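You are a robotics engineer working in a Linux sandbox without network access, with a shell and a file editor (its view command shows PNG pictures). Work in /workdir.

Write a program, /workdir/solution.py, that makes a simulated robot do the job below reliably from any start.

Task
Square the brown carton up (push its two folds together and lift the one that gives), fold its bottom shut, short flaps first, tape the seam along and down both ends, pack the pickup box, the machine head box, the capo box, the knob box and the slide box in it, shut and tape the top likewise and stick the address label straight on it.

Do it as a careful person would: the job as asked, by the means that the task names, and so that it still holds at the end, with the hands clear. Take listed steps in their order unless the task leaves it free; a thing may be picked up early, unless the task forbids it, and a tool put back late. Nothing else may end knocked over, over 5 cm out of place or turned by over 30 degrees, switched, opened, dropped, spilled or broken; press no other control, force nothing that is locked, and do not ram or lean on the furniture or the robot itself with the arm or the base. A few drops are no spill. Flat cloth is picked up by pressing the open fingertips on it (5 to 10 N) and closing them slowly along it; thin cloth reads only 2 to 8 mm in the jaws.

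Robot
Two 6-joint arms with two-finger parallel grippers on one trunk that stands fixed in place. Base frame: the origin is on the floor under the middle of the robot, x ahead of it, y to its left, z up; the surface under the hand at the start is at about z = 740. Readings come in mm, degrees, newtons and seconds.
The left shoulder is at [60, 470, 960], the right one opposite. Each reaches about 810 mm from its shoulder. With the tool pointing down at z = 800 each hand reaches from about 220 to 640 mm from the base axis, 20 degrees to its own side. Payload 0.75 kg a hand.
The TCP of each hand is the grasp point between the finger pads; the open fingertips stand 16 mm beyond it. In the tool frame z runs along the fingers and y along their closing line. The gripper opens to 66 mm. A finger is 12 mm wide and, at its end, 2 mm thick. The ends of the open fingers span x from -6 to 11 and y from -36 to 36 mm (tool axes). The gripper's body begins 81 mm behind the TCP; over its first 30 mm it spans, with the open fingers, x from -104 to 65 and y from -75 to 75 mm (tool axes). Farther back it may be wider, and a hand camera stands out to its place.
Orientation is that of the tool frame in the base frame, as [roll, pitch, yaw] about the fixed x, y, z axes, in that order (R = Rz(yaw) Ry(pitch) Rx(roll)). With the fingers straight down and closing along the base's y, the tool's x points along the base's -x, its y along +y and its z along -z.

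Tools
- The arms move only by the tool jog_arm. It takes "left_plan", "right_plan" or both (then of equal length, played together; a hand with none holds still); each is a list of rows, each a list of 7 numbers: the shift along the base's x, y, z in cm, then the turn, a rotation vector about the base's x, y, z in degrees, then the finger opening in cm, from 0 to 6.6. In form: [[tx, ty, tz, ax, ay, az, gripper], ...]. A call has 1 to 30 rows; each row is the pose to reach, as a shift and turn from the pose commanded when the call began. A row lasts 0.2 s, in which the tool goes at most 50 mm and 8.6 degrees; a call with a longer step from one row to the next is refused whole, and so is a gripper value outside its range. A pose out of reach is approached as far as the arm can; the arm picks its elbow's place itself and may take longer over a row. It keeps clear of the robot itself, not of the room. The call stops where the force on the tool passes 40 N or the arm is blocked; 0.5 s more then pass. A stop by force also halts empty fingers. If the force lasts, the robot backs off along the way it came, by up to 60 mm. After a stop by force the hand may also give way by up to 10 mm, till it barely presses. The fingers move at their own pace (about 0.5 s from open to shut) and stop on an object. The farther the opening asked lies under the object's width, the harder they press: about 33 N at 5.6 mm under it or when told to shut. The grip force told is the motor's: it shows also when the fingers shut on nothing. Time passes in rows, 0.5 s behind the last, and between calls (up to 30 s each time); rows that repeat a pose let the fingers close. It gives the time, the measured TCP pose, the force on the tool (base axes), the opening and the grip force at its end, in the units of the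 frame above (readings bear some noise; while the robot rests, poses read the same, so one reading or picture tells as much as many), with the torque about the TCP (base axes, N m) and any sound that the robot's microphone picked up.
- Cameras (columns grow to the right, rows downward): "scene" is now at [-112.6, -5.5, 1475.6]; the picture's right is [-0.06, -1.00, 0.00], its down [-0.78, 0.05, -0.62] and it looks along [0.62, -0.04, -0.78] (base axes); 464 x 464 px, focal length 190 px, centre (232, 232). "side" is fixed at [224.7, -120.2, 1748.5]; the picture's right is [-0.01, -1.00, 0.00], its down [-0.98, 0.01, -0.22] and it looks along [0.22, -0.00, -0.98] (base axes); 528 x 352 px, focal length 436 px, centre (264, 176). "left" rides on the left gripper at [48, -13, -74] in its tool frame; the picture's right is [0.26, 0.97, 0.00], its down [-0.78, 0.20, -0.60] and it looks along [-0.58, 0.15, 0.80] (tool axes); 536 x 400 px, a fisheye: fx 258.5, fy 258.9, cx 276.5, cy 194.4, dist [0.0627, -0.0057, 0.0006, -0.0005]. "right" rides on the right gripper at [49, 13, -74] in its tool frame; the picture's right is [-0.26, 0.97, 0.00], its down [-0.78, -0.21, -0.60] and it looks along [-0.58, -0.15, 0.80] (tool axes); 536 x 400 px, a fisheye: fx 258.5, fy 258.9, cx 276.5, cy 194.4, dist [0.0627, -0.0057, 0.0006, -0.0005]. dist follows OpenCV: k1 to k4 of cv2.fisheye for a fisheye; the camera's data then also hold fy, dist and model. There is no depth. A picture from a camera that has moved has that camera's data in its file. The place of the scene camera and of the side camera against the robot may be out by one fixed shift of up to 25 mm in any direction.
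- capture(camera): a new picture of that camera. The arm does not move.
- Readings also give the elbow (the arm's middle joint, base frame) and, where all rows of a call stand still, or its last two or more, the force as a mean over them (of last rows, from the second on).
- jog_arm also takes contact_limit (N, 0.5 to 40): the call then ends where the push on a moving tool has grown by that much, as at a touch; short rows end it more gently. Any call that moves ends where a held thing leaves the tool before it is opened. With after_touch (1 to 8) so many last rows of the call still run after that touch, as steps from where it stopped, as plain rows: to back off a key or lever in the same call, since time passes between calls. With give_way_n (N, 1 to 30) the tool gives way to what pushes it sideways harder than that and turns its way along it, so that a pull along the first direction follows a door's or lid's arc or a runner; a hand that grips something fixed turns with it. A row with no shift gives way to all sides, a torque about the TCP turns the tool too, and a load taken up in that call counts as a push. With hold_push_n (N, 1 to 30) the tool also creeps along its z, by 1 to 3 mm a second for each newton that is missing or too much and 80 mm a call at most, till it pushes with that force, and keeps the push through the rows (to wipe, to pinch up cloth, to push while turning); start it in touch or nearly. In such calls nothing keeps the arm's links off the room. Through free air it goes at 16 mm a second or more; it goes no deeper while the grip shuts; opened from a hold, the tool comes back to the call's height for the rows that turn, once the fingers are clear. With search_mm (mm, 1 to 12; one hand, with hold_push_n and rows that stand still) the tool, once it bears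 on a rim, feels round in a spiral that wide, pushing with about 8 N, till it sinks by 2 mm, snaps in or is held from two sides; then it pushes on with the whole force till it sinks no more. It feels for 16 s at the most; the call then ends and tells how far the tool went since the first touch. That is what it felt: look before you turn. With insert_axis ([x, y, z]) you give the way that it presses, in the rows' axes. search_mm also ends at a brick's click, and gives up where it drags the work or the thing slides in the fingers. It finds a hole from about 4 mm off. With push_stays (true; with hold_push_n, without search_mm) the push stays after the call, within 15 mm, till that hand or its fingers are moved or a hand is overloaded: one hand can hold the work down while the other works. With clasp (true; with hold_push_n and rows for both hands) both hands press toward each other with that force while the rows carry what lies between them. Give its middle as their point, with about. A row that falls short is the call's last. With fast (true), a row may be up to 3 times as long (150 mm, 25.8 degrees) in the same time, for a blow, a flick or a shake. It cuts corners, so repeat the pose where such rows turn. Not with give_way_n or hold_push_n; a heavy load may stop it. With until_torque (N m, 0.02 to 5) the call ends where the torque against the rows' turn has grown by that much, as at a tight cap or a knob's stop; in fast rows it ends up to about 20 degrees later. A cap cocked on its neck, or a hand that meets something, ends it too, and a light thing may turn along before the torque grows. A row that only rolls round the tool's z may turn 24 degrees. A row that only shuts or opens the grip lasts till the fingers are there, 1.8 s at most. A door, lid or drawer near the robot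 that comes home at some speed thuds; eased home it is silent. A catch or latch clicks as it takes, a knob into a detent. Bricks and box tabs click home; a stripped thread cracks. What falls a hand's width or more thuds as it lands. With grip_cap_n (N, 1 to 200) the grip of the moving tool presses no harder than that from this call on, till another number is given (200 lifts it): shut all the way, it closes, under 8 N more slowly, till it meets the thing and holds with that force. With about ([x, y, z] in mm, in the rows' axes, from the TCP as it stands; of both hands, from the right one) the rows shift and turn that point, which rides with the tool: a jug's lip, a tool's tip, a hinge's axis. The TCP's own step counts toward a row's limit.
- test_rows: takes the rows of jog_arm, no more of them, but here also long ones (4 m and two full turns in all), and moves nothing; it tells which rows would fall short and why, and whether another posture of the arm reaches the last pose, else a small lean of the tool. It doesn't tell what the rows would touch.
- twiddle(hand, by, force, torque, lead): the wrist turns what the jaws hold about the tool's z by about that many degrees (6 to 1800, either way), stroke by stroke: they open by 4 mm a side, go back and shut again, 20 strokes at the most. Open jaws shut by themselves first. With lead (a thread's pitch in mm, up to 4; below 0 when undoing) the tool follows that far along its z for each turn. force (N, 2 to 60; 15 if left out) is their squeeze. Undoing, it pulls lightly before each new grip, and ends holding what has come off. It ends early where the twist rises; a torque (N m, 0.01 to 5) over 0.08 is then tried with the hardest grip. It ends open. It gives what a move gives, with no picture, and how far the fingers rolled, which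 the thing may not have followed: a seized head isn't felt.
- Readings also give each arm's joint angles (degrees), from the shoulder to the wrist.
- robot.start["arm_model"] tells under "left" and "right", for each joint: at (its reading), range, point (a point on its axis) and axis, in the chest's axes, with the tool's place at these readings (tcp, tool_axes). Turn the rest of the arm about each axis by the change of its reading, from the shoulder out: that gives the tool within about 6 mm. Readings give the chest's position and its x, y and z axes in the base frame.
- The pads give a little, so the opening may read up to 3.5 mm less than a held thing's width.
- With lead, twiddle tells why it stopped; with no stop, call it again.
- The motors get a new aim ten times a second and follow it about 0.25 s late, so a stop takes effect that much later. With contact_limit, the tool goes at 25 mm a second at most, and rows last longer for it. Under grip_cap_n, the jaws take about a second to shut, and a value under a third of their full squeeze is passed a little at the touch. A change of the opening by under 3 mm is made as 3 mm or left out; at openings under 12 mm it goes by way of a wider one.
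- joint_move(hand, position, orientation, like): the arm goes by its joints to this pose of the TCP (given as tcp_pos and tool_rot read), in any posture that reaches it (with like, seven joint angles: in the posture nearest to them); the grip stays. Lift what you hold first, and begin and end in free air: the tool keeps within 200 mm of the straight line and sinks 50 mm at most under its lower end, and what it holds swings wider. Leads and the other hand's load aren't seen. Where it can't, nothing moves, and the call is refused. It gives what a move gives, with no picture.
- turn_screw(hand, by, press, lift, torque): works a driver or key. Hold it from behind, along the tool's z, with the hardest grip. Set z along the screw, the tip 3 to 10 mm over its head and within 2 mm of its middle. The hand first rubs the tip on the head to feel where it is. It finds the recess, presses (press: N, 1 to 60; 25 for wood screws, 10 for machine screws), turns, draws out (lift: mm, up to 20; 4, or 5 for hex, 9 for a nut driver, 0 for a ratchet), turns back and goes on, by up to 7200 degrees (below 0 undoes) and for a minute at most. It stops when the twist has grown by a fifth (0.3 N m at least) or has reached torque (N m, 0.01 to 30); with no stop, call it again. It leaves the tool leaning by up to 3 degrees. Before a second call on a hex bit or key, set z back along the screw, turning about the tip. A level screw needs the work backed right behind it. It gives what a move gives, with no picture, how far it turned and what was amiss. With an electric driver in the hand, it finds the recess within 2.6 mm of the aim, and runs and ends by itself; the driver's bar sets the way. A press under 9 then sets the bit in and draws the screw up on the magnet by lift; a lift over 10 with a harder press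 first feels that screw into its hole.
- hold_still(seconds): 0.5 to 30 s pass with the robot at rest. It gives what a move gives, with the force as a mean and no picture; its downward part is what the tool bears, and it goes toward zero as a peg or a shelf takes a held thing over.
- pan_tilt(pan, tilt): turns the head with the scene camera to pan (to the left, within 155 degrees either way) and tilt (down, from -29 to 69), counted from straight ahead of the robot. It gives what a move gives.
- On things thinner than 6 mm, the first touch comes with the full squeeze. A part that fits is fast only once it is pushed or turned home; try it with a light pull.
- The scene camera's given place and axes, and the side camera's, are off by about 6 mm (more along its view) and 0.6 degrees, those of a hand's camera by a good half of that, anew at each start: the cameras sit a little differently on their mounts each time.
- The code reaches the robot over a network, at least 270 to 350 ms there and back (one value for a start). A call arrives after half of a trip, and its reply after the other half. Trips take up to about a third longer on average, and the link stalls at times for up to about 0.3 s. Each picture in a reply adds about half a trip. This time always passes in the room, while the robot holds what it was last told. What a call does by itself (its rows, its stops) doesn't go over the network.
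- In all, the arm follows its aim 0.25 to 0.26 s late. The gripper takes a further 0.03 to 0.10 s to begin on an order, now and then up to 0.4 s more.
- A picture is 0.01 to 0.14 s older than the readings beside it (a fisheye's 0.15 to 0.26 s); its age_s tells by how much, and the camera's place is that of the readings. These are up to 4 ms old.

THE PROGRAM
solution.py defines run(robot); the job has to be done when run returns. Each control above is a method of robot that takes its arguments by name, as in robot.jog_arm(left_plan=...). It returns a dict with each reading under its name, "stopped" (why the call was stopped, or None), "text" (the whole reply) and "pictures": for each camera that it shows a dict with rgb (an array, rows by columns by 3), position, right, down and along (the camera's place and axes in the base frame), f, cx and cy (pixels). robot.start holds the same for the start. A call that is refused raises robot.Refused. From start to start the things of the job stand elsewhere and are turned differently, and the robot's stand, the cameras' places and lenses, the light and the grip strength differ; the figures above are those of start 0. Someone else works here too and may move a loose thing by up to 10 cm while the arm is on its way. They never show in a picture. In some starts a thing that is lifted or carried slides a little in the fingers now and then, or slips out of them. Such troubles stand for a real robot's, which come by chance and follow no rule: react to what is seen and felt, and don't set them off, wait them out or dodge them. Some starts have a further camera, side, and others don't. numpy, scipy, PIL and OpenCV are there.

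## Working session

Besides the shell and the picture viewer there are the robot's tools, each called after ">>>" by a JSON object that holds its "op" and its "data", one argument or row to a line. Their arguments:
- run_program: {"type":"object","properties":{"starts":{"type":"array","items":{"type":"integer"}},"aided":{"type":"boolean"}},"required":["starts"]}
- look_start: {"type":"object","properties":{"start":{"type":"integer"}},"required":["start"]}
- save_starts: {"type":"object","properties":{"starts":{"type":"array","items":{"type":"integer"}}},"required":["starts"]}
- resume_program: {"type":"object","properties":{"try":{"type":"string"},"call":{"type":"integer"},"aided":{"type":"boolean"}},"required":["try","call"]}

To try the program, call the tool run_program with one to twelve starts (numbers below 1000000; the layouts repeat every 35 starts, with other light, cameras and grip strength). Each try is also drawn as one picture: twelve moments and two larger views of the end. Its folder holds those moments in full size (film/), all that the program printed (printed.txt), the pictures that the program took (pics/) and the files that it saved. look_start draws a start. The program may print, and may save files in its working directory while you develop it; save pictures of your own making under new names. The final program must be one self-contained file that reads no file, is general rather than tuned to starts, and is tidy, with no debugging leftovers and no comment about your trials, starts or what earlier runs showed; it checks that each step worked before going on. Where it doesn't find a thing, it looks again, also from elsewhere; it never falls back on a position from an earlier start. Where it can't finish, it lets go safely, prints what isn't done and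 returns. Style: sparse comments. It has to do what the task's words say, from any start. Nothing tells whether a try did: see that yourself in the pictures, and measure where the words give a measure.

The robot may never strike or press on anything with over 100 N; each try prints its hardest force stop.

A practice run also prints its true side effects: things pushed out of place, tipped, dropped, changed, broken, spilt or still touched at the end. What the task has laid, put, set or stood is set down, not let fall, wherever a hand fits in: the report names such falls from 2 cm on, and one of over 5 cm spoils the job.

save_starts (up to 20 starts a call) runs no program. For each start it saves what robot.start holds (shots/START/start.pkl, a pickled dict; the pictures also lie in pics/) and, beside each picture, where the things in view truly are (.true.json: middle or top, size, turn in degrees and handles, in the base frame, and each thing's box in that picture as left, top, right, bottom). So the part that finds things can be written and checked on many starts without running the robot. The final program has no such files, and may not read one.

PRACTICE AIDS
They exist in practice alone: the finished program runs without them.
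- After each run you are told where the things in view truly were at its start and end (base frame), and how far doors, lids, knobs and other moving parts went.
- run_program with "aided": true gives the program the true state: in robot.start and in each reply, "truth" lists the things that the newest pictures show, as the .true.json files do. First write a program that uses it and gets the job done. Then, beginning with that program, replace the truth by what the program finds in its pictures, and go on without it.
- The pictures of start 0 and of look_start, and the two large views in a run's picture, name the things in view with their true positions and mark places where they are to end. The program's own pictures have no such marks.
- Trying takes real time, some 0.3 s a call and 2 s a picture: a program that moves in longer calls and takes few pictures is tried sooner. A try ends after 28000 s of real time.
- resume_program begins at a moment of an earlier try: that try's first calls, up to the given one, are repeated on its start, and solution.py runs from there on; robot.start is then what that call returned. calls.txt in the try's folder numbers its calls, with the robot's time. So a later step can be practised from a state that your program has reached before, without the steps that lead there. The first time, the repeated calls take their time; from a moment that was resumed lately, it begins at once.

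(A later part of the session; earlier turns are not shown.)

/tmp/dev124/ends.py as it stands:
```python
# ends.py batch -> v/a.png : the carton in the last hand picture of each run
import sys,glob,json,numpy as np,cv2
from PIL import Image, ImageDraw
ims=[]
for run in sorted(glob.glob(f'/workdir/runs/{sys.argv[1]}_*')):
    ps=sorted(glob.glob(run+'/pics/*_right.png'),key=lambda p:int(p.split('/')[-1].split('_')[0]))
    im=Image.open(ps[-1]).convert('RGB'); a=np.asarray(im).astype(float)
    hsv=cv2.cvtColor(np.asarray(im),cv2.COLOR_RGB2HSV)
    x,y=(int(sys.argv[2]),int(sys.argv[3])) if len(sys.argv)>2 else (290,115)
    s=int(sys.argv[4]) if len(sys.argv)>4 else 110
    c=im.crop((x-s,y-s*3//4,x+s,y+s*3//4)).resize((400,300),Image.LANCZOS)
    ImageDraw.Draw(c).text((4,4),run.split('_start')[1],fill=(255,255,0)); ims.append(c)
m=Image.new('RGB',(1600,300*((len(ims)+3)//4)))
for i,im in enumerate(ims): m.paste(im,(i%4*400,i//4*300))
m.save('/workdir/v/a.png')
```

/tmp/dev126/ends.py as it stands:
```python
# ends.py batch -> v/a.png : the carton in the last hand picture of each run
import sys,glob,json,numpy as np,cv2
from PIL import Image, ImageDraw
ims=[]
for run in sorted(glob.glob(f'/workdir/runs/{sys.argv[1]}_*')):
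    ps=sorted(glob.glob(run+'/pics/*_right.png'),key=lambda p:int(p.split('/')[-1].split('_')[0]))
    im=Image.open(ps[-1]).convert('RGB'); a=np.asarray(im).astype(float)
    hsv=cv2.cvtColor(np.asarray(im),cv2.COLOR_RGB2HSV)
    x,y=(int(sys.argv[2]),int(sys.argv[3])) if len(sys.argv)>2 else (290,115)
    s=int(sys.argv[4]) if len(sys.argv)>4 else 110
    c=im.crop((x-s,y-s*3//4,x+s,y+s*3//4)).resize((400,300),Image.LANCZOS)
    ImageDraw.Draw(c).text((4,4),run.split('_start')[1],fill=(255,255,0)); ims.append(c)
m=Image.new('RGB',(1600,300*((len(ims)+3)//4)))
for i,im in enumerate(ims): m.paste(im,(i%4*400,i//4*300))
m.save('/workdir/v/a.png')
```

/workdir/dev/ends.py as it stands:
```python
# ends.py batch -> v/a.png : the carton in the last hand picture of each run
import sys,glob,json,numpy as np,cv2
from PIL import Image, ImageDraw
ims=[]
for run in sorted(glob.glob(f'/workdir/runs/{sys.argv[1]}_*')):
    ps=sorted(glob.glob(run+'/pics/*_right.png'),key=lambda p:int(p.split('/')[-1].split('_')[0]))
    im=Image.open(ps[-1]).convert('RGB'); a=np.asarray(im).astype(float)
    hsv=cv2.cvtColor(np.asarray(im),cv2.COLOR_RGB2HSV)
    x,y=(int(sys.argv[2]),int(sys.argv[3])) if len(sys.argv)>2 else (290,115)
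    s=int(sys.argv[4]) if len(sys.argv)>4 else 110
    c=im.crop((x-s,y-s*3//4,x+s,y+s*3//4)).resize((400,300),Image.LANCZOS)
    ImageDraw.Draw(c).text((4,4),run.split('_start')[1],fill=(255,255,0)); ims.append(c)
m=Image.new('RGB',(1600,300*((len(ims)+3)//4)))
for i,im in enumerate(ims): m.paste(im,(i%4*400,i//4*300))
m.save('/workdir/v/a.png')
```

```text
truly, at the start (base frame, mm): pickup box middle [326.0, 0.0, 759.0], turned -64.0 degrees; brown carton inside top [415.0, -280.0, 823.0], turned -90.0 degrees; machine head box middle [470.0, 106.0, 756.0], turned 64.0 degrees; capo box middle [370.0, -88.0, 753.0], turned -2.0 degrees; knob box middle [654.0, -163.0, 754.0], turned 76.0 degrees; slide box middle [420.0, -8.0, 756.0], turned -123.0 degrees; address label middle [570.0, 20.0, 815.0], turned -90.0 degrees; brown carton left bottom flap middle [373.0, -240.0, 748.0], turned to 0.0 degrees (shut 90.0, open 0.0); brown carton front bottom flap middle [369.0, -280.0, 742.0], turned to 0.0 degrees (shut 90.0, open 0.0); brown carton back bottom flap middle [369.0, -440.0, 751.0], turned to 0.0 degrees (shut 90.0, open 0.0); brown carton left wall middle [460.0, -240.0, 748.0], turned to 2.0 degrees (shut 90.0, open 0.0); brown carton back wall middle [460.0, -440.0, 751.0], turned to 178.0 degrees (shut 90.0, open 0.0); brown carton left top flap middle [547.0, -240.0, 748.0], turned to 0.0 degrees (shut 90.0, open 0.0); brown carton front top flap middle [551.0, -280.0, 742.0], turned to 0.0 degrees (shut 90.0, open 0.0); brown carton back top flap middle [551.0, -440.0, 751.0], turned to 0.0 degrees (shut 90.0, open 0.0); label feeder middle [596.0, 20.0, 777.0], turned -90.0 degrees
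truly, at the end (base frame, mm): brown carton middle [403.0, -318.0, 742.0], turned -77.0 degrees; pickup box middle [372.0, 265.0, 759.0], turned 180.0 degrees; brown carton inside top [359.0, -328.0, 823.0], turned -77.0 degrees; machine head box middle [373.0, 352.0, 756.0], turned -1.0 degrees; capo box middle [311.0, 111.0, 753.0], turned 59.0 degrees; knob box middle [469.0, -243.0, 763.0], turned 68.0 degrees; slide box middle [373.0, 184.0, 756.0], turned 180.0 degrees; address label middle [570.0, 20.0, 815.0], turned -90.0 degrees; brown carton back bottom flap middle [349.0, -495.0, 751.0], turned to 0.0 degrees (shut 90.0, open 0.0); brown carton back wall middle [438.0, -474.0, 751.0], turned to 178.0 degrees (shut 90.0, open 0.0); label feeder middle [596.0, 20.0, 777.0], turned -90.0 degrees; brown carton back top flap middle [527.0, -454.0, 751.0], turned to 0.0 degrees (shut 90.0, open 0.0); red tape gun middle [499.0, -701.0, 769.0], turned 10.0 degrees; brown carton front bottom flap middle [314.0, -339.0, 742.0], turned to 0.0 degrees (shut 90.0, open 0.0); brown carton left bottom flap middle [308.0, -299.0, 748.0], turned to 0.0 degrees (shut 90.0, open 0.0); brown carton left wall middle [394.0, -279.0, 748.0], turned to 2.0 degrees (shut 90.0, open 0.0)
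truly, parts that move: brown carton left bottom flap turns from 90 (shut) to 0 (open) degrees: 0 at the start, 0 to 0 on the way, 0 at the end; brown carton front bottom flap turns from 90 (shut) to 0 (open) degrees: 0 at the start, 0 to 0 on the way, 0 at the end; brown carton back bottom flap turns from 90 (shut) to 0 (open) degrees: 0 at the start, 0 to 0 on the way, 0 at the end; brown carton left wall turns from 90 (shut) to 0 (open) degrees: 2 at the start, 2 to 2 on the way, 2 at the end; brown carton back wall turns from 90 (shut) to 0 (open) degrees: 178 at the start, 178 to 178 on the way, 178 at the end; brown carton left top flap turns from 90 (shut) to 0 (open) degrees: 0 at the start, 0 to 0.4 on the way, 0.4 at the end; brown carton front top flap turns from 90 (shut) to 0 (open) degrees: 0 at the start, 0 to 0 on the way, -0 at the end; brown carton back top flap turns from 90 (shut) to 0 (open) degrees: 0 at the start, 0 to 0 on the way, 0 at the end
trying again: the knob box isn't to be seen
trying again: the knob box isn't to be seen
trying again: the knob box isn't to be seen
trying again: the knob box isn't to be seen
trying again: the knob box isn't to be seen
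trying again: the knob box isn't to be seen
trying again: the knob box isn't to be seen
trying again: the knob box isn't to be seen
trying again: the knob box isn't to be seen
trying again: the knob box isn't to be seen
trying again: the knob box isn't to be seen
trying again: the knob box isn't to be seen
trying again: the knob box isn't to be seen
trying again: the knob box isn't to be seen
trying again: the knob box isn't to be seen
trying again: the knob box isn't to be seen
Stopped: the boxes are in the carton's way. Not done: make room, square the carton up, stand it bottom up, fold the bottom shut, tape the bottom, turn it on its side, stand it upright, spread the flaps, pack the boxes, fold the top shut, tape the top, stick the label on.

start 264: the program ran to its end; ended at 1886 s after 1011 calls; force stops 0; side effects: none; picture: runs/127_start264/film.png
truly, at the start (base frame, mm): brown carton middle [399.0, -213.0, 742.0], turned -88.0 degrees; pickup box middle [381.0, 262.0, 759.0], turned 104.0 degrees; brown carton inside top [354.0, -215.0, 823.0], turned -88.0 degrees; machine head box middle [350.0, 140.0, 756.0], turned -3.0 degrees; capo box middle [303.0, -13.0, 753.0], turned -75.0 degrees; knob box middle [387.0, -8.0, 754.0], turned 32.0 degrees; slide box middle [544.0, 59.0, 756.0], turned 136.0 degrees; address label middle [524.0, 190.0, 815.0], turned -86.0 degrees; brown carton left bottom flap middle [310.0, -176.0, 748.0], turned to 0.0 degrees (shut 90.0, open 0.0); brown carton left wall middle [397.0, -173.0, 748.0], turned to 2.0 degrees (shut 90.0, open 0.0); brown carton front bottom flap middle [307.0, -216.0, 742.0], turned to 0.0 degrees (shut 90.0, open 0.0); brown carton left top flap middle [485.0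, -171.0, 748.0], turned to 0.0 degrees (shut 90.0, open 0.0); label feeder middle [550.0, 191.0, 777.0], turned -86.0 degrees; brown carton front top flap middle [490.0, -211.0, 742.0], turned to 0.0 degrees (shut 90.0, open 0.0); brown carton back bottom flap middle [312.0, -376.0, 751.0], turned to 0.0 degrees (shut 90.0, open 0.0); brown carton back wall middle [403.0, -373.0, 751.0], turned to 178.0 degrees (shut 90.0, open 0.0)
truly, at the end (base frame, mm): brown carton middle [434.0, -132.0, 792.0], turned -54.0 degrees; address label middle [335.0, -208.0, 845.0], turned -144.0 degrees; brown carton right top flap middle [417.0, -249.0, 839.0], turned to 90.0 degrees (shut 90.0, open 0.0); label feeder middle [550.0, 191.0, 777.0], turned -86.0 degrees; brown carton left top flap middle [324.0, -116.0, 839.0], turned to 90.0 degrees (shut 90.0, open 0.0); brown carton back top flap middle [339.0, -209.0, 843.0], turned to 90.3 degrees (shut 90.0, open 0.0); brown carton left wall middle [298.0, -84.0, 792.0], turned to 87.6 degrees (shut 90.0, open 0.0); brown carton right wall middle [442.0, -281.0, 792.0], turned to 87.6 degrees (shut 90.0, open 0.0); brown carton front top flap middle [401.0, -156.0, 843.0], turned to 90.1 degrees (shut 90.0, open 0.0); brown carton back wall middle [306.0, -233.0, 792.0], turned to 92.4 degrees (shut 90.0, open 0.0); red tape gun middle [578.0, -545.0, 769.0], turned 9.0 degrees
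truly, parts that move: brown carton left bottom flap turns from 90 (shut) to 0 (open) degrees: 0 at the start, 0 to 93.1 on the way, 89.7 at the end; brown carton left wall turns from 90 (shut) to 0 (open) degrees: 2 at the start, 2 to 91.5 on the way, 87.6 at the end; brown carton front bottom flap turns from 90 (shut) to 0 (open) degrees: 0 at the start, -3 to 90.4 on the way, 90 at the end; brown carton left top flap turns from 90 (shut) to 0 (open) degrees: 0 at the start, 0 to 92.9 on the way, 90 at the end; brown carton front top flap turns from 90 (shut) to 0 (open) degrees: 0 at the start, -41.7 to 90.3 on the way, 90.1 at the end; brown carton back bottom flap turns from 90 (shut) to 0 (open) degrees: 0 at the start, -4.7 to 90.3 on the way, 90 at the end; brown carton back wall turns from 90 (shut) to 0 (open) degrees: 178 at the start, 88.5 to 178 on the way, 92.4 at the end; brown carton back top flap turns from 90 (shut) to 0 (open) degrees: 0 at the start, -35.9 to 90.5 on the way, 90.3 at the end
The carton is packed, taped and labelled.

start 267: the program ran to its end; ended at 1902 s after 1091 calls; force stops 0; side effects: none; picture: runs/127_start267/film.png
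truly, at the start (base frame, mm): brown carton middle [433.0, -165.0, 742.0], turned -77.0 degrees; pickup box middle [332.0, 221.0, 759.0], turned 83.0 degrees; brown carton inside top [390.0, -175.0, 823.0], turned -77.0 degrees; machine head box middle [437.0, 58.0, 756.0], turned -4.0 degrees; capo box middle [306.0, 29.0, 753.0], turned -17.0 degrees; knob box middle [589.0, -37.0, 754.0], turned -111.0 degrees; slide box middle [611.0, 70.0, 756.0], turned -28.0 degrees; address label middle [519.0, 185.0, 815.0], turned -96.0 degrees; brown carton back wall middle [468.0, -321.0, 751.0], turned to 178.0 degrees (shut 90.0, open 0.0); brown carton back bottom flap middle [379.0, -341.0, 751.0], turned to 0.0 degrees (shut 90.0, open 0.0); brown carton back top flap middle [557.0, -301.0, 751.0], turned to 0.0 degrees (shut 90.0, open 0.0); brown carton front bottom flap middle [344.0, -185.0, 742.0], turned to 0.0 degrees (shut 90.0, open 0.0); brown carton left wall middle [424.0, -126.0, 748.0], turned to 2.0 degrees (shut 90.0, open 0.0); brown carton front top flap middle [522.0, -145.0, 742.0], turned to 0.0 degrees (shut 90.0, open 0.0); label feeder middle [545.0, 182.0, 777.0], turned -96.0 degrees; brown carton left bottom flap middle [339.0, -145.0, 748.0], turned to 0.0 degrees (shut 90.0, open 0.0)
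truly, at the end (base frame, mm): brown carton middle [446.0, -127.0, 792.0], turned -55.0 degrees; address label middle [348.0, -201.0, 846.0], turned -145.0 degrees; label feeder middle [545.0, 182.0, 777.0], turned -96.0 degrees; brown carton left top flap middle [336.0, -109.0, 839.0], turned to 89.9 degrees (shut 90.0, open 0.0); brown carton right top flap middle [427.0, -244.0, 839.0], turned to 89.9 degrees (shut 90.0, open 0.0); brown carton left wall middle [311.0, -77.0, 792.0], turned to 87.6 degrees (shut 90.0, open 0.0); brown carton back top flap middle [350.0, -203.0, 843.0], turned to 90.2 degrees (shut 90.0, open 0.0); brown carton right wall middle [451.0, -276.0, 792.0], turned to 87.6 degrees (shut 90.0, open 0.0); brown carton front top flap middle [413.0, -150.0, 843.0], turned to 90.1 degrees (shut 90.0, open 0.0); red tape gun middle [531.0, -562.0, 769.0], turned -3.0 degrees; brown carton back wall middle [316.0, -226.0, 792.0], turned to 92.4 degrees (shut 90.0, open 0.0)
truly, parts that move: brown carton back wall turns from 90 (shut) to 0 (open) degrees: 178 at the start, 89 to 178 on the way, 92.4 at the end; brown carton back bottom flap turns from 90 (shut) to 0 (open) degrees: 0 at the start, -2 to 90.3 on the way, 90 at the end; brown carton back top flap turns from 90 (shut) to 0 (open) degrees: 0 at the start, -36.5 to 90.5 on the way, 90.2 at the end; brown carton front bottom flap turns from 90 (shut) to 0 (open) degrees: 0 at the start, -4.4 to 90.3 on the way, 90 at the end; brown carton left wall turns from 90 (shut) to 0 (open) degrees: 2 at the start, 2 to 91 on the way, 87.6 at the end; brown carton front top flap turns from 90 (shut) to 0 (open) degrees: 0 at the start, -40.1 to 90.3 on the way, 90.1 at the end; brown carton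 left bottom flap turns from 90 (shut) to 0 (open) degrees: 0 at the start, 0 to 90.6 on the way, 89.7 at the end; brown carton left top flap turns from 90 (shut) to 0 (open) degrees: 0 at the start, 0 to 92.9 on the way, 89.9 at the end
The carton is packed, taped and labelled.

start 270: the program ran to its end; ended at 2164 s after 1168 calls; force stops 0; side effects: none; picture: runs/127_start270/film.png
truly, at the start (base frame, mm): brown carton middle [411.0, -191.0, 742.0], turned -69.0 degrees; pickup box middle [313.0, 223.0, 759.0], turned -87.0 degrees; brown carton inside top [369.0, -208.0, 823.0], turned -69.0 degrees; machine head box middle [409.0, 158.0, 756.0], turned -169.0 degrees; capo box middle [295.0, 84.0, 753.0], turned 176.0 degrees; knob box middle [411.0, 8.0, 754.0], turned 37.0 degrees; slide box middle [550.0, -8.0, 756.0], turned -155.0 degrees; address label middle [533.0, 125.0, 815.0], turned -107.0 degrees; brown carton left bottom flap middle [315.0, -186.0, 748.0], turned to 0.0 degrees (shut 90.0, open 0.0); brown carton front bottom flap middle [326.0, -225.0, 742.0], turned to 0.0 degrees (shut 90.0, open 0.0); brown carton left wall middle [396.0, -154.0, 748.0], turned to 2.0 degrees (shut 90.0, open 0.0); brown carton left top flap middle [478.0, -122.0, 748.0], turned to 0.0 degrees (shut 90.0, open 0.0); brown carton back bottom flap middle [384.0, -373.0, 751.0], turned to 0.0 degrees (shut 90.0, open 0.0); brown carton front top flap middle [496.0, -158.0, 742.0], turned to 0.0 degrees (shut 90.0, open 0.0); brown carton back wall middle [469.0, -340.0, 751.0], turned to 178.0 degrees (shut 90.0, open 0.0); label feeder middle [558.0, 118.0, 777.0], turned -107.0 degrees
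truly, at the end (base frame, mm): brown carton middle [444.0, -119.0, 792.0], turned -53.0 degrees; address label middle [354.0, -192.0, 845.0], turned -142.0 degrees; brown carton left top flap middle [332.0, -105.0, 839.0], turned to 90.0 degrees (shut 90.0, open 0.0); label feeder middle [558.0, 118.0, 777.0], turned -107.0 degrees; brown carton right top flap middle [429.0, -235.0, 839.0], turned to 90.0 degrees (shut 90.0, open 0.0); red tape gun middle [453.0, -612.0, 769.0], turned 9.0 degrees; brown carton left wall middle [306.0, -74.0, 792.0], turned to 88.4 degrees (shut 90.0, open 0.0); brown carton back top flap middle [349.0, -197.0, 843.0], turned to 90.3 degrees (shut 90.0, open 0.0); brown carton front top flap middle [412.0, -144.0, 843.0], turned to 90.1 degrees (shut 90.0, open 0.0); brown carton right wall middle [454.0, -267.0, 792.0], turned to 88.4 degrees (shut 90.0, open 0.0); brown carton back wall middle [317.0, -222.0, 792.0], turned to 91.6 degrees (shut 90.0, open 0.0)
truly, parts that move: brown carton left bottom flap turns from 90 (shut) to 0 (open) degrees: 0 at the start, 0 to 90 on the way, 89.7 at the end; brown carton front bottom flap turns from 90 (shut) to 0 (open) degrees: 0 at the start, -3.5 to 90.3 on the way, 90 at the end; brown carton left wall turns from 90 (shut) to 0 (open) degrees: 2 at the start, 2 to 91.1 on the way, 88.4 at the end; brown carton left top flap turns from 90 (shut) to 0 (open) degrees: 0 at the start, 0 to 90 on the way, 90 at the end; brown carton back bottom flap turns from 90 (shut) to 0 (open) degrees: 0 at the start, -1.9 to 90.3 on the way, 90 at the end; brown carton front top flap turns from 90 (shut) to 0 (open) degrees: 0 at the start, -41.8 to 90.3 on the way, 90.1 at the end; brown carton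 back wall turns from 90 (shut) to 0 (open) degrees: 178 at the start, 88.9 to 178 on the way, 91.6 at the end; brown carton back top flap turns from 90 (shut) to 0 (open) degrees: 0 at the start, -38 to 90.3 on the way, 90.3 at the end
trying again: stopped in row 5 (left hand): the held thing left the tool; the commanded pose is now the measured one
trying again: the machine head box has slipped out
The carton is packed, taped and labelled.

start 273: the program ran to its end; ended at 955 s after 545 calls; force stops 9, the hardest at 50 N; side effects: none; picture: runs/127_start273/film.png
truly, at the start (base frame, mm): pickup box middle [347.0, 134.0, 759.0], turned 39.0 degrees; brown carton inside top [355.0, -177.0, 823.0], turned -81.0 degrees; machine head box middle [494.0, 226.0, 756.0], turned 94.0 degrees; capo box middle [368.0, 36.0, 753.0], turned 9.0 degrees; knob box middle [410.0, 293.0, 754.0], turned -79.0 degrees; slide box middle [653.0, 108.0, 756.0], turned -142.0 degrees; address label middle [458.0, 78.0, 815.0], turned -90.0 degrees; machine head middle [348.0, 738.0, 765.0], turned 0.0 degrees; brown carton left wall middle [393.0, -130.0, 748.0], turned to 2.0 degrees (shut 90.0, open 0.0); machine head middle [404.0, 738.0, 765.0], turned 0.0 degrees; brown carton left bottom flap middle [307.0, -144.0, 748.0], turned to 0.0 degrees (shut 90.0, open 0.0); brown carton front bottom flap middle [309.0, -184.0, 742.0], turned to 0.0 degrees (shut 90.0, open 0.0); brown carton left top flap middle [479.0, -117.0, 748.0], turned to 0.0 degrees (shut 90.0, open 0.0); brown carton front top flap middle [489.0, -156.0, 742.0], turned to 0.0 degrees (shut 90.0, open 0.0); machine head middle [348.0, 843.0, 765.0], turned 0.0 degrees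; brown carton back wall middle [424.0, -328.0, 751.0], turned to 178.0 degrees (shut 90.0, open 0.0)
truly, at the end (base frame, mm): brown carton middle [356.0, -96.0, 742.0], turned -96.0 degrees; pickup box middle [360.0, 195.0, 759.0], turned 40.0 degrees; brown carton inside top [311.0, -91.0, 823.0], turned -96.0 degrees; machine head box middle [494.0, 226.0, 756.0], turned 94.0 degrees; capo box middle [338.0, 285.0, 753.0], turned 90.0 degrees; knob box middle [410.0, 293.0, 754.0], turned -79.0 degrees; slide box middle [579.0, 220.0, 756.0], turned -146.0 degrees; address label middle [458.0, 77.0, 815.0], turned -90.0 degrees; label feeder middle [484.0, 77.0, 777.0], turned -90.0 degrees; brown carton left wall middle [362.0, -38.0, 795.0], turned to 38.5 degrees (shut 90.0, open 0.0); brown carton left bottom flap middle [275.0, -28.0, 795.0], turned to 0.0 degrees (shut 90.0, open 0.0); brown carton left top flap middle [449.0, -48.0, 795.0], turned to 0.5 degrees (shut 90.0, open 0.0); brown carton back wall middle [342.0, -220.0, 845.0], turned to 141.5 degrees (shut 90.0, open 0.0); brown carton back top flap middle [432.0, -231.0, 845.0], turned to 0.1 degrees (shut 90.0, open 0.0); brown carton right wall middle [335.0, -279.0, 792.0], turned to 38.5 degrees (shut 90.0, open 0.0); brown carton right top flap middle [422.0, -288.0, 792.0], turned to -0.0 degrees (shut 90.0, open 0.0)
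truly, parts that move: brown carton left wall turns from 90 (shut) to 0 (open) degrees: 2 at the start, 2 to 91.5 on the way, 38.5 at the end; brown carton left bottom flap turns from 90 (shut) to 0 (open) degrees: 0 at the start, 0 to 0 on the way, 0 at the end; brown carton front bottom flap turns from 90 (shut) to 0 (open) degrees: 0 at the start, 0 to 0.3 on the way, 0.3 at the end; brown carton left top flap turns from 90 (shut) to 0 (open) degrees: 0 at the start, 0 to 0.5 on the way, 0.5 at the end; brown carton front top flap turns from 90 (shut) to 0 (open) degrees: 0 at the start, 0 to 0.8 on the way, 0.6 at the end; brown carton back wall turns from 90 (shut) to 0 (open) degrees: 178 at the start, 88.5 to 178 on the way, 141.5 at the end; brown carton back bottom flap turns from 90 (shut) to 0 (open) degrees: 0 at the start, 0 to 0 on the way, 0 at the end; brown carton back top flap turns from 90 (shut) to 0 (open) degrees: 0 at the start, 0 to 0.1 on the way, 0.1 at the end
trying again: stopped in row 3 (left hand): the force on the tool passed its limit at 40 N (the readings are from after the stop); the commanded pose is now the measured one
trying again: stopped in row 2 (left hand): the force on the tool passed its limit at 48 N (the readings are from after the stop); the commanded pose is now the measured one
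trying again: stopped in row 2 (left hand): the force on the tool passed its limit at 50 N (the readings are from after the stop); the commanded pose is now the measured one
trying again: stopped in row 3 (left hand): the force on the tool passed its limit at 44 N (the readings are from after the stop); the commanded pose is now the measured one
trying again: stopped in row 2 (left hand): the force on the tool passed its limit at 49 N (the readings are from after the stop); the commanded pose is now the measured one
trying again: stopped in row 2 (left hand): the force on the tool passed its limit at 44 N (the readings are from after the stop); the commanded pose is now the measured one
trying again: stopped in row 2 (left hand): the force on the tool passed its limit at 44 N (the readings are from after the stop); the commanded pose is now the measured one
trying again: stopped in row 2 (left hand): the force on the tool passed its limit at 46 N (the readings are from after the stop); the commanded pose is now the measured one
trying again: stopped in row 2 (left hand): the force on the tool passed its limit at 47 N (the readings are from after the stop); the commanded pose is now the measured one
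Stopped: the carton doesn't square up. Not done: square the carton up, stand it bottom up, fold the bottom shut, tape the bottom, turn it on its side, stand it upright, spread the flaps, pack the boxes, fold the top shut, tape the top, stick the label on.

start 275: the program ran to its end; ended at 1795 s after 997 calls; force stops 0; side effects: none; picture: runs/127_start275/film.png
truly, at the start (base frame, mm): brown carton middle [372.0, -224.0, 742.0], turned -88.0 degrees; pickup box middle [305.0, 80.0, 759.0], turned -86.0 degrees; brown carton inside top [328.0, -225.0, 823.0], turned -88.0 degrees; machine head box middle [314.0, 172.0, 756.0], turned -175.0 degrees; capo box middle [300.0, -32.0, 753.0], turned 129.0 degrees; knob box middle [492.0, 216.0, 754.0], turned 65.0 degrees; slide box middle [548.0, -181.0, 756.0], turned -85.0 degrees; address label middle [446.0, 59.0, 815.0], turned -113.0 degrees; label feeder middle [470.0, 49.0, 777.0], turned -113.0 degrees; brown carton front top flap middle [464.0, -220.0, 742.0], turned to 0.0 degrees (shut 90.0, open 0.0); brown carton left top flap middle [458.0, -180.0, 748.0], turned to 0.0 degrees (shut 90.0, open 0.0); brown carton left wall middle [371.0, -184.0, 748.0], turned to 2.0 degrees (shut 90.0, open 0.0); brown carton back top flap middle [470.0, -380.0, 751.0], turned to 0.0 degrees (shut 90.0, open 0.0); brown carton back wall middle [378.0, -384.0, 751.0], turned to 178.0 degrees (shut 90.0, open 0.0); brown carton front bottom flap middle [281.0, -227.0, 742.0], turned to 0.0 degrees (shut 90.0, open 0.0); brown carton left bottom flap middle [284.0, -187.0, 748.0], turned to 0.0 degrees (shut 90.0, open 0.0)
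truly, at the end (base frame, mm): brown carton middle [453.0, -127.0, 792.0], turned -54.0 degrees; address label middle [358.0, -205.0, 845.0], turned -144.0 degrees; label feeder middle [471.0, 49.0, 777.0], turned -113.0 degrees; brown carton left top flap middle [343.0, -111.0, 839.0], turned to 89.9 degrees (shut 90.0, open 0.0); brown carton right top flap middle [435.0, -244.0, 839.0], turned to 89.9 degrees (shut 90.0, open 0.0); brown carton left wall middle [318.0, -79.0, 792.0], turned to 87.6 degrees (shut 90.0, open 0.0); brown carton back top flap middle [357.0, -204.0, 843.0], turned to 90.2 degrees (shut 90.0, open 0.0); brown carton right wall middle [460.0, -276.0, 792.0], turned to 87.6 degrees (shut 90.0, open 0.0); brown carton front top flap middle [420.0, -151.0, 843.0], turned to 90.1 degrees (shut 90.0, open 0.0); brown carton back wall middle [324.0, -228.0, 792.0], turned to 92.4 degrees (shut 90.0, open 0.0); red tape gun middle [546.0, -633.0, 769.0], turned 9.0 degrees
truly, parts that move: brown carton front top flap turns from 90 (shut) to 0 (open) degrees: 0 at the start, -40.5 to 90.3 on the way, 90.1 at the end; brown carton left top flap turns from 90 (shut) to 0 (open) degrees: 0 at the start, 0 to 91 on the way, 89.9 at the end; brown carton left wall turns from 90 (shut) to 0 (open) degrees: 2 at the start, 2 to 92.1 on the way, 87.6 at the end; brown carton back top flap turns from 90 (shut) to 0 (open) degrees: 0 at the start, -35.4 to 90.4 on the way, 90.2 at the end; brown carton back wall turns from 90 (shut) to 0 (open) degrees: 178 at the start, 87.9 to 178 on the way, 92.4 at the end; brown carton front bottom flap turns from 90 (shut) to 0 (open) degrees: 0 at the start, -3.3 to 90.3 on the way, 90 at the end; brown carton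 left bottom flap turns from 90 (shut) to 0 (open) degrees: 0 at the start, 0 to 93.9 on the way, 89.7 at the end; brown carton back bottom flap turns from 90 (shut) to 0 (open) degrees: 0 at the start, -1.8 to 90.3 on the way, 90 at the end
The carton is packed, taped and labelled.

start 277: the program ran to its end; ended at 1882 s after 1047 calls; force stops 0; side effects: none; picture: runs/127_start277/film.png
truly, at the start (base frame, mm): pickup box middle [394.0, 148.0, 759.0], turned 89.0 degrees; brown carton inside top [440.0, -144.0, 823.0], turned -98.0 degrees; machine head box middle [417.0, 266.0, 756.0], turned 164.0 degrees; capo box middle [289.0, 74.0, 753.0], turned 115.0 degrees; knob box middle [419.0, 44.0, 754.0], turned -63.0 degrees; slide box middle [592.0, 52.0, 756.0], turned -91.0 degrees; address label middle [520.0, 170.0, 815.0], turned -90.0 degrees; brown carton back bottom flap middle [371.0, -296.0, 751.0], turned to 0.0 degrees (shut 90.0, open 0.0); brown carton front bottom flap middle [394.0, -137.0, 742.0], turned to 0.0 degrees (shut 90.0, open 0.0); brown carton left bottom flap middle [404.0, -98.0, 748.0], turned to 0.0 degrees (shut 90.0, open 0.0); brown carton back wall middle [461.0, -309.0, 751.0], turned to 178.0 degrees (shut 90.0, open 0.0); brown carton left wall middle [490.0, -111.0, 748.0], turned to 2.0 degrees (shut 90.0, open 0.0); label feeder middle [546.0, 170.0, 777.0], turned -90.0 degrees; brown carton back top flap middle [552.0, -322.0, 751.0], turned to 0.0 degrees (shut 90.0, open 0.0); brown carton front top flap middle [575.0, -164.0, 742.0], turned to 0.0 degrees (shut 90.0, open 0.0); brown carton left top flap middle [577.0, -123.0, 748.0], turned to 0.0 degrees (shut 90.0, open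 0.0)
truly, at the end (base frame, mm): brown carton middle [446.0, -135.0, 792.0], turned -54.0 degrees; address label middle [350.0, -212.0, 845.0], turned -143.0 degrees; label feeder middle [546.0, 170.0, 777.0], turned -90.0 degrees; brown carton right top flap middle [429.0, -252.0, 839.0], turned to 89.9 degrees (shut 90.0, open 0.0); brown carton left top flap middle [335.0, -120.0, 839.0], turned to 89.9 degrees (shut 90.0, open 0.0); brown carton back top flap middle [351.0, -213.0, 843.0], turned to 90.2 degrees (shut 90.0, open 0.0); brown carton left wall middle [310.0, -88.0, 792.0], turned to 87.7 degrees (shut 90.0, open 0.0); brown carton right wall middle [455.0, -284.0, 792.0], turned to 87.7 degrees (shut 90.0, open 0.0); brown carton back wall middle [318.0, -237.0, 792.0], turned to 92.3 degrees (shut 90.0, open 0.0); red tape gun middle [513.0, -579.0, 769.0], turned -6.0 degrees; brown carton front top flap middle [413.0, -159.0, 843.0], turned to 90.1 degrees (shut 90.0, open 0.0)
truly, parts that move: brown carton back bottom flap turns from 90 (shut) to 0 (open) degrees: 0 at the start, -3.3 to 90.3 on the way, 90 at the end; brown carton front bottom flap turns from 90 (shut) to 0 (open) degrees: 0 at the start, -3.9 to 90.4 on the way, 90 at the end; brown carton left bottom flap turns from 90 (shut) to 0 (open) degrees: 0 at the start, 0 to 92.3 on the way, 89.7 at the end; brown carton back wall turns from 90 (shut) to 0 (open) degrees: 178 at the start, 88.9 to 178 on the way, 92.3 at the end; brown carton left wall turns from 90 (shut) to 0 (open) degrees: 2 at the start, 2 to 91.1 on the way, 87.7 at the end; brown carton back top flap turns from 90 (shut) to 0 (open) degrees: 0 at the start, -35.5 to 90.5 on the way, 90.2 at the end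; brown carton front top flap turns from 90 (shut) to 0 (open) degrees: 0 at the start, -39.4 to 90.3 on the way, 90.1 at the end; brown carton left top flap turns from 90 (shut) to 0 (open) degrees: 0 at the start, 0 to 93.3 on the way, 89.9 at the end
The carton is packed, taped and labelled.

start 279: the program ran to its end; ended at 1958 s after 1052 calls; force stops 0; side effects: none; picture: runs/127_start279/film.png
truly, at the start (base frame, mm): brown carton middle [360.0, -180.0, 742.0], turned -90.0 degrees; pickup box middle [421.0, 4.0, 759.0], turned 180.0 degrees; brown carton inside top [315.0, -180.0, 823.0], turned -90.0 degrees; machine head box middle [542.0, 6.0, 756.0], turned 168.0 degrees; capo box middle [365.0, 104.0, 753.0], turned -110.0 degrees; knob box middle [364.0, 224.0, 754.0], turned -41.0 degrees; slide box middle [536.0, -112.0, 756.0], turned -180.0 degrees; address label middle [470.0, 120.0, 815.0], turned -90.0 degrees; brown carton back wall middle [360.0, -340.0, 751.0], turned to 178.0 degrees (shut 90.0, open 0.0); brown carton back top flap middle [451.0, -340.0, 751.0], turned to 0.0 degrees (shut 90.0, open 0.0); brown carton front top flap middle [451.0, -180.0, 742.0], turned to 0.0 degrees (shut 90.0, open 0.0); brown carton left wall middle [360.0, -140.0, 748.0], turned to 2.0 degrees (shut 90.0, open 0.0); brown carton left top flap middle [447.0, -140.0, 748.0], turned to 0.0 degrees (shut 90.0, open 0.0); brown carton back bottom flap middle [269.0, -340.0, 751.0], turned to 0.0 degrees (shut 90.0, open 0.0); brown carton front bottom flap middle [269.0, -180.0, 742.0], turned to 0.0 degrees (shut 90.0, open 0.0); brown carton left bottom flap middle [273.0, -140.0, 748.0], turned to 0.0 degrees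 (shut 90.0, open 0.0)
truly, at the end (base frame, mm): brown carton middle [446.0, -127.0, 792.0], turned -52.0 degrees; address label middle [351.0, -204.0, 845.0], turned -142.0 degrees; label feeder middle [496.0, 120.0, 777.0], turned -90.0 degrees; red tape gun middle [395.0, -590.0, 769.0], turned 29.0 degrees; brown carton left top flap middle [335.0, -114.0, 839.0], turned to 89.9 degrees (shut 90.0, open 0.0); brown carton right top flap middle [431.0, -245.0, 839.0], turned to 89.9 degrees (shut 90.0, open 0.0); brown carton left wall middle [308.0, -83.0, 792.0], turned to 87.6 degrees (shut 90.0, open 0.0); brown carton back top flap middle [352.0, -207.0, 843.0], turned to 90.2 degrees (shut 90.0, open 0.0); brown carton right wall middle [457.0, -276.0, 792.0], turned to 87.6 degrees (shut 90.0, open 0.0); brown carton front top flap middle [413.0, -152.0, 843.0], turned to 90.1 degrees (shut 90.0, open 0.0); brown carton back wall middle [320.0, -232.0, 792.0], turned to 92.4 degrees (shut 90.0, open 0.0)
truly, parts that move: brown carton back wall turns from 90 (shut) to 0 (open) degrees: 178 at the start, 88.8 to 178 on the way, 92.4 at the end; brown carton back top flap turns from 90 (shut) to 0 (open) degrees: 0 at the start, -37.3 to 90.5 on the way, 90.2 at the end; brown carton front top flap turns from 90 (shut) to 0 (open) degrees: 0 at the start, -44 to 90.3 on the way, 90.1 at the end; brown carton left wall turns from 90 (shut) to 0 (open) degrees: 2 at the start, 2 to 91.2 on the way, 87.6 at the end; brown carton left top flap turns from 90 (shut) to 0 (open) degrees: 0 at the start, 0 to 93.3 on the way, 89.9 at the end; brown carton back bottom flap turns from 90 (shut) to 0 (open) degrees: 0 at the start, -3.5 to 90.3 on the way, 90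 at the end; brown carton front bottom flap turns from 90 (shut) to 0 (open) degrees: 0 at the start, -3.5 to 90.3 on the way, 90 at the end; brown carton left bottom flap turns from 90 (shut) to 0 (open) degrees: 0 at the start, 0 to 94.9 on the way, 89.7 at the end
The carton is packed, taped and labelled.

start 281: the program ran to its end; ended at 1947 s after 1086 calls; force stops 0; side effects: none; picture: runs/127_start281/film.png
truly, at the start (base frame, mm): brown carton middle [438.0, -217.0, 742.0], turned -67.0 degrees; pickup box middle [350.0, 136.0, 759.0], turned -89.0 degrees; brown carton inside top [397.0, -234.0, 823.0], turned -67.0 degrees; machine head box middle [455.0, 162.0, 756.0], turned -52.0 degrees; capo box middle [606.0, -79.0, 753.0], turned 22.0 degrees; knob box middle [485.0, 35.0, 754.0], turned 28.0 degrees; slide box middle [379.0, -15.0, 756.0], turned -25.0 degrees; address label middle [604.0, 76.0, 815.0], turned -61.0 degrees; brown carton left bottom flap middle [342.0, -214.0, 748.0], turned to 0.0 degrees (shut 90.0, open 0.0); brown carton front bottom flap middle [354.0, -252.0, 742.0], turned to 0.0 degrees (shut 90.0, open 0.0); brown carton left wall middle [423.0, -180.0, 748.0], turned to 2.0 degrees (shut 90.0, open 0.0); brown carton back bottom flap middle [415.0, -400.0, 751.0], turned to 0.0 degrees (shut 90.0, open 0.0); brown carton left top flap middle [503.0, -147.0, 748.0], turned to 0.0 degrees (shut 90.0, open 0.0); brown carton back wall middle [500.0, -365.0, 751.0], turned to 178.0 degrees (shut 90.0, open 0.0); brown carton front top flap middle [523.0, -182.0, 742.0], turned to 0.0 degrees (shut 90.0, open 0.0); label feeder middle [627.0, 89.0, 777.0], turned -61.0 degrees
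truly, at the end (base frame, mm): brown carton middle [452.0, -125.0, 792.0], turned -55.0 degrees; address label middle [351.0, -199.0, 845.0], turned -145.0 degrees; brown carton left top flap middle [341.0, -108.0, 839.0], turned to 89.9 degrees (shut 90.0, open 0.0); brown carton right top flap middle [433.0, -242.0, 839.0], turned to 89.9 degrees (shut 90.0, open 0.0); brown carton left wall middle [317.0, -76.0, 792.0], turned to 87.6 degrees (shut 90.0, open 0.0); brown carton back top flap middle [355.0, -201.0, 843.0], turned to 90.2 degrees (shut 90.0, open 0.0); brown carton right wall middle [457.0, -275.0, 792.0], turned to 87.6 degrees (shut 90.0, open 0.0); brown carton front top flap middle [419.0, -149.0, 843.0], turned to 90.1 degrees (shut 90.0, open 0.0); brown carton back wall middle [322.0, -225.0, 792.0], turned to 92.4 degrees (shut 90.0, open 0.0); label feeder middle [627.0, 89.0, 777.0], turned -61.0 degrees; red tape gun middle [557.0, -581.0, 769.0], turned -3.0 degrees
truly, parts that move: brown carton left bottom flap turns from 90 (shut) to 0 (open) degrees: 0 at the start, 0 to 94.9 on the way, 89.7 at the end; brown carton front bottom flap turns from 90 (shut) to 0 (open) degrees: 0 at the start, -3.8 to 90.3 on the way, 90 at the end; brown carton left wall turns from 90 (shut) to 0 (open) degrees: 2 at the start, 2 to 91.4 on the way, 87.6 at the end; brown carton back bottom flap turns from 90 (shut) to 0 (open) degrees: 0 at the start, -3.9 to 90.3 on the way, 90 at the end; brown carton left top flap turns from 90 (shut) to 0 (open) degrees: 0 at the start, 0 to 93.6 on the way, 89.9 at the end; brown carton back wall turns from 90 (shut) to 0 (open) degrees: 178 at the start, 88.6 to 178 on the way, 92.4 at the end; brown carton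 front top flap turns from 90 (shut) to 0 (open) degrees: 0 at the start, -39.1 to 90.3 on the way, 90.1 at the end; brown carton back top flap turns from 90 (shut) to 0 (open) degrees: 0 at the start, -34.4 to 90.3 on the way, 90.2 at the end
The carton is packed, taped and labelled.
```

```bash
cd /workdir; for b in 127 121 122 123 125; do for r in runs/${b}_*; do echo "$r $(wc -l < $r/calls.txt) $(date -u -r $r/solution.py +%T) $(date -u -r $r/pics/000_scene.png +%T) $(date -u -r $r/film.png +%T)"; done; done; grep -n "log(\|DRY\|note(" solution.py; grep -n "def crease" -A30 dev/job.py; python3 dev/ends.py 127
```

```text
runs/127_start257 1198 10:30:55 00:00:00 00:00:00
runs/127_start258 1012 10:30:43 00:00:00 00:00:00
runs/127_start260 1082 10:30:55 00:00:00 00:00:00
runs/127_start262 505 10:30:44 00:00:00 00:00:00
runs/127_start264 1011 10:31:09 00:00:00 00:00:00
runs/127_start267 1091 10:30:44 00:00:00 00:00:00
runs/127_start270 1168 10:30:55 00:00:00 00:00:00
runs/127_start273 545 10:30:44 00:00:00 00:00:00
runs/127_start275 997 10:31:08 00:00:00 00:00:00
runs/127_start277 1047 10:30:55 00:00:00 00:00:00
runs/127_start279 1051 10:31:09 00:00:00 00:00:00
runs/127_start281 1086 10:31:10 00:00:00 00:00:00
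runs/121_start185 1010 07:53:03  00:00:00
runs/122_start179 1167 08:04:20  00:00:00
runs/123_start179 1158 08:18:22  00:00:00
runs/125_start224 343 09:12:19 00:00:00 00:00:00
runs/125_start243 341 09:12:43 00:00:00 00:00:00
runs/125_start247 1069 09:12:19 00:00:00 00:00:00
runs/125_start282 324 09:12:42 00:00:00 00:00:00
runs/125_start317 449 09:12:20 00:00:00 00:00:00
runs/125_start352 352 09:12:19 00:00:00 00:00:00
1361:            strip, *sides = np.median(np.log(colour[..., 0] / colour[..., 2]), axis=1)
446:    def crease(self, stop):
447-        rig, left, right = self.rig, self.left, self.right
448-        near, cradle, (firm,), leave = self.approach(right, lambda tube: cradle_plans(tube.frame, tube.skew), 45)
449-        if self.carton.skew < 18:
450-            raise Mishap("the carton has fallen flat")
451-        rig.move({right: near[1]}, step=12)
452-        rig.settle(right)
453-        rig.move({right: cradle}, step=6)
454-        note(self, 'arc', left, right)
455-        self.bear_on(right, firm, 19)
456-        note(self, 'cradled', left, right)
457-        rig.move({left: stop[1]}, step=10)
458-        self.eyes.expect(skew=90)
459-        near, fold, back = self.approach(left, lambda tube: crease_plans(tube.frame), 0)
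460-        if abs(self.carton.skew - 90) < 12:
461-            self.bear_on(right, firm + self.carton.frame.R[:, 0] * np.clip(2.5 * (self.carton.skew - 91), -10, 10), 27)
462-            if right.force[2] < 16:
463-                rig.move({right: right.aim - EZ * 5})
464-            note(self, 'firm', right)
465-            with suppress(Mishap):
466-                rig.move({left: near + fold}, step=8)
467-            note(self, 'creased', left, right)
468-            # From wherever it has got to, the hand goes back the way it came, or it would hook the tube.
469-            rig.move({left: [pose for pose in back if pose.gap(back[-1])[0] <= left.aim.gap(back[-1])[0]]}, step=12)
470-            self.eyes.expect(skew=85, flaps=(48, 0, 0, 0))
471-        rig.move({right: leave}, step=5)
472-
473-    # -- turning it
474-
475-    def swings(self, carton, goal):
476-        """Plans to carry the carton by a flap that keep it clear of what stands near, if there are any."""date: runs/121_start185/pics/000_scene.png: No such file or directory
date: runs/122_start179/pics/000_scene.png: No such file or directory
date: runs/123_start179/pics/000_scene.png: No such file or directory
```

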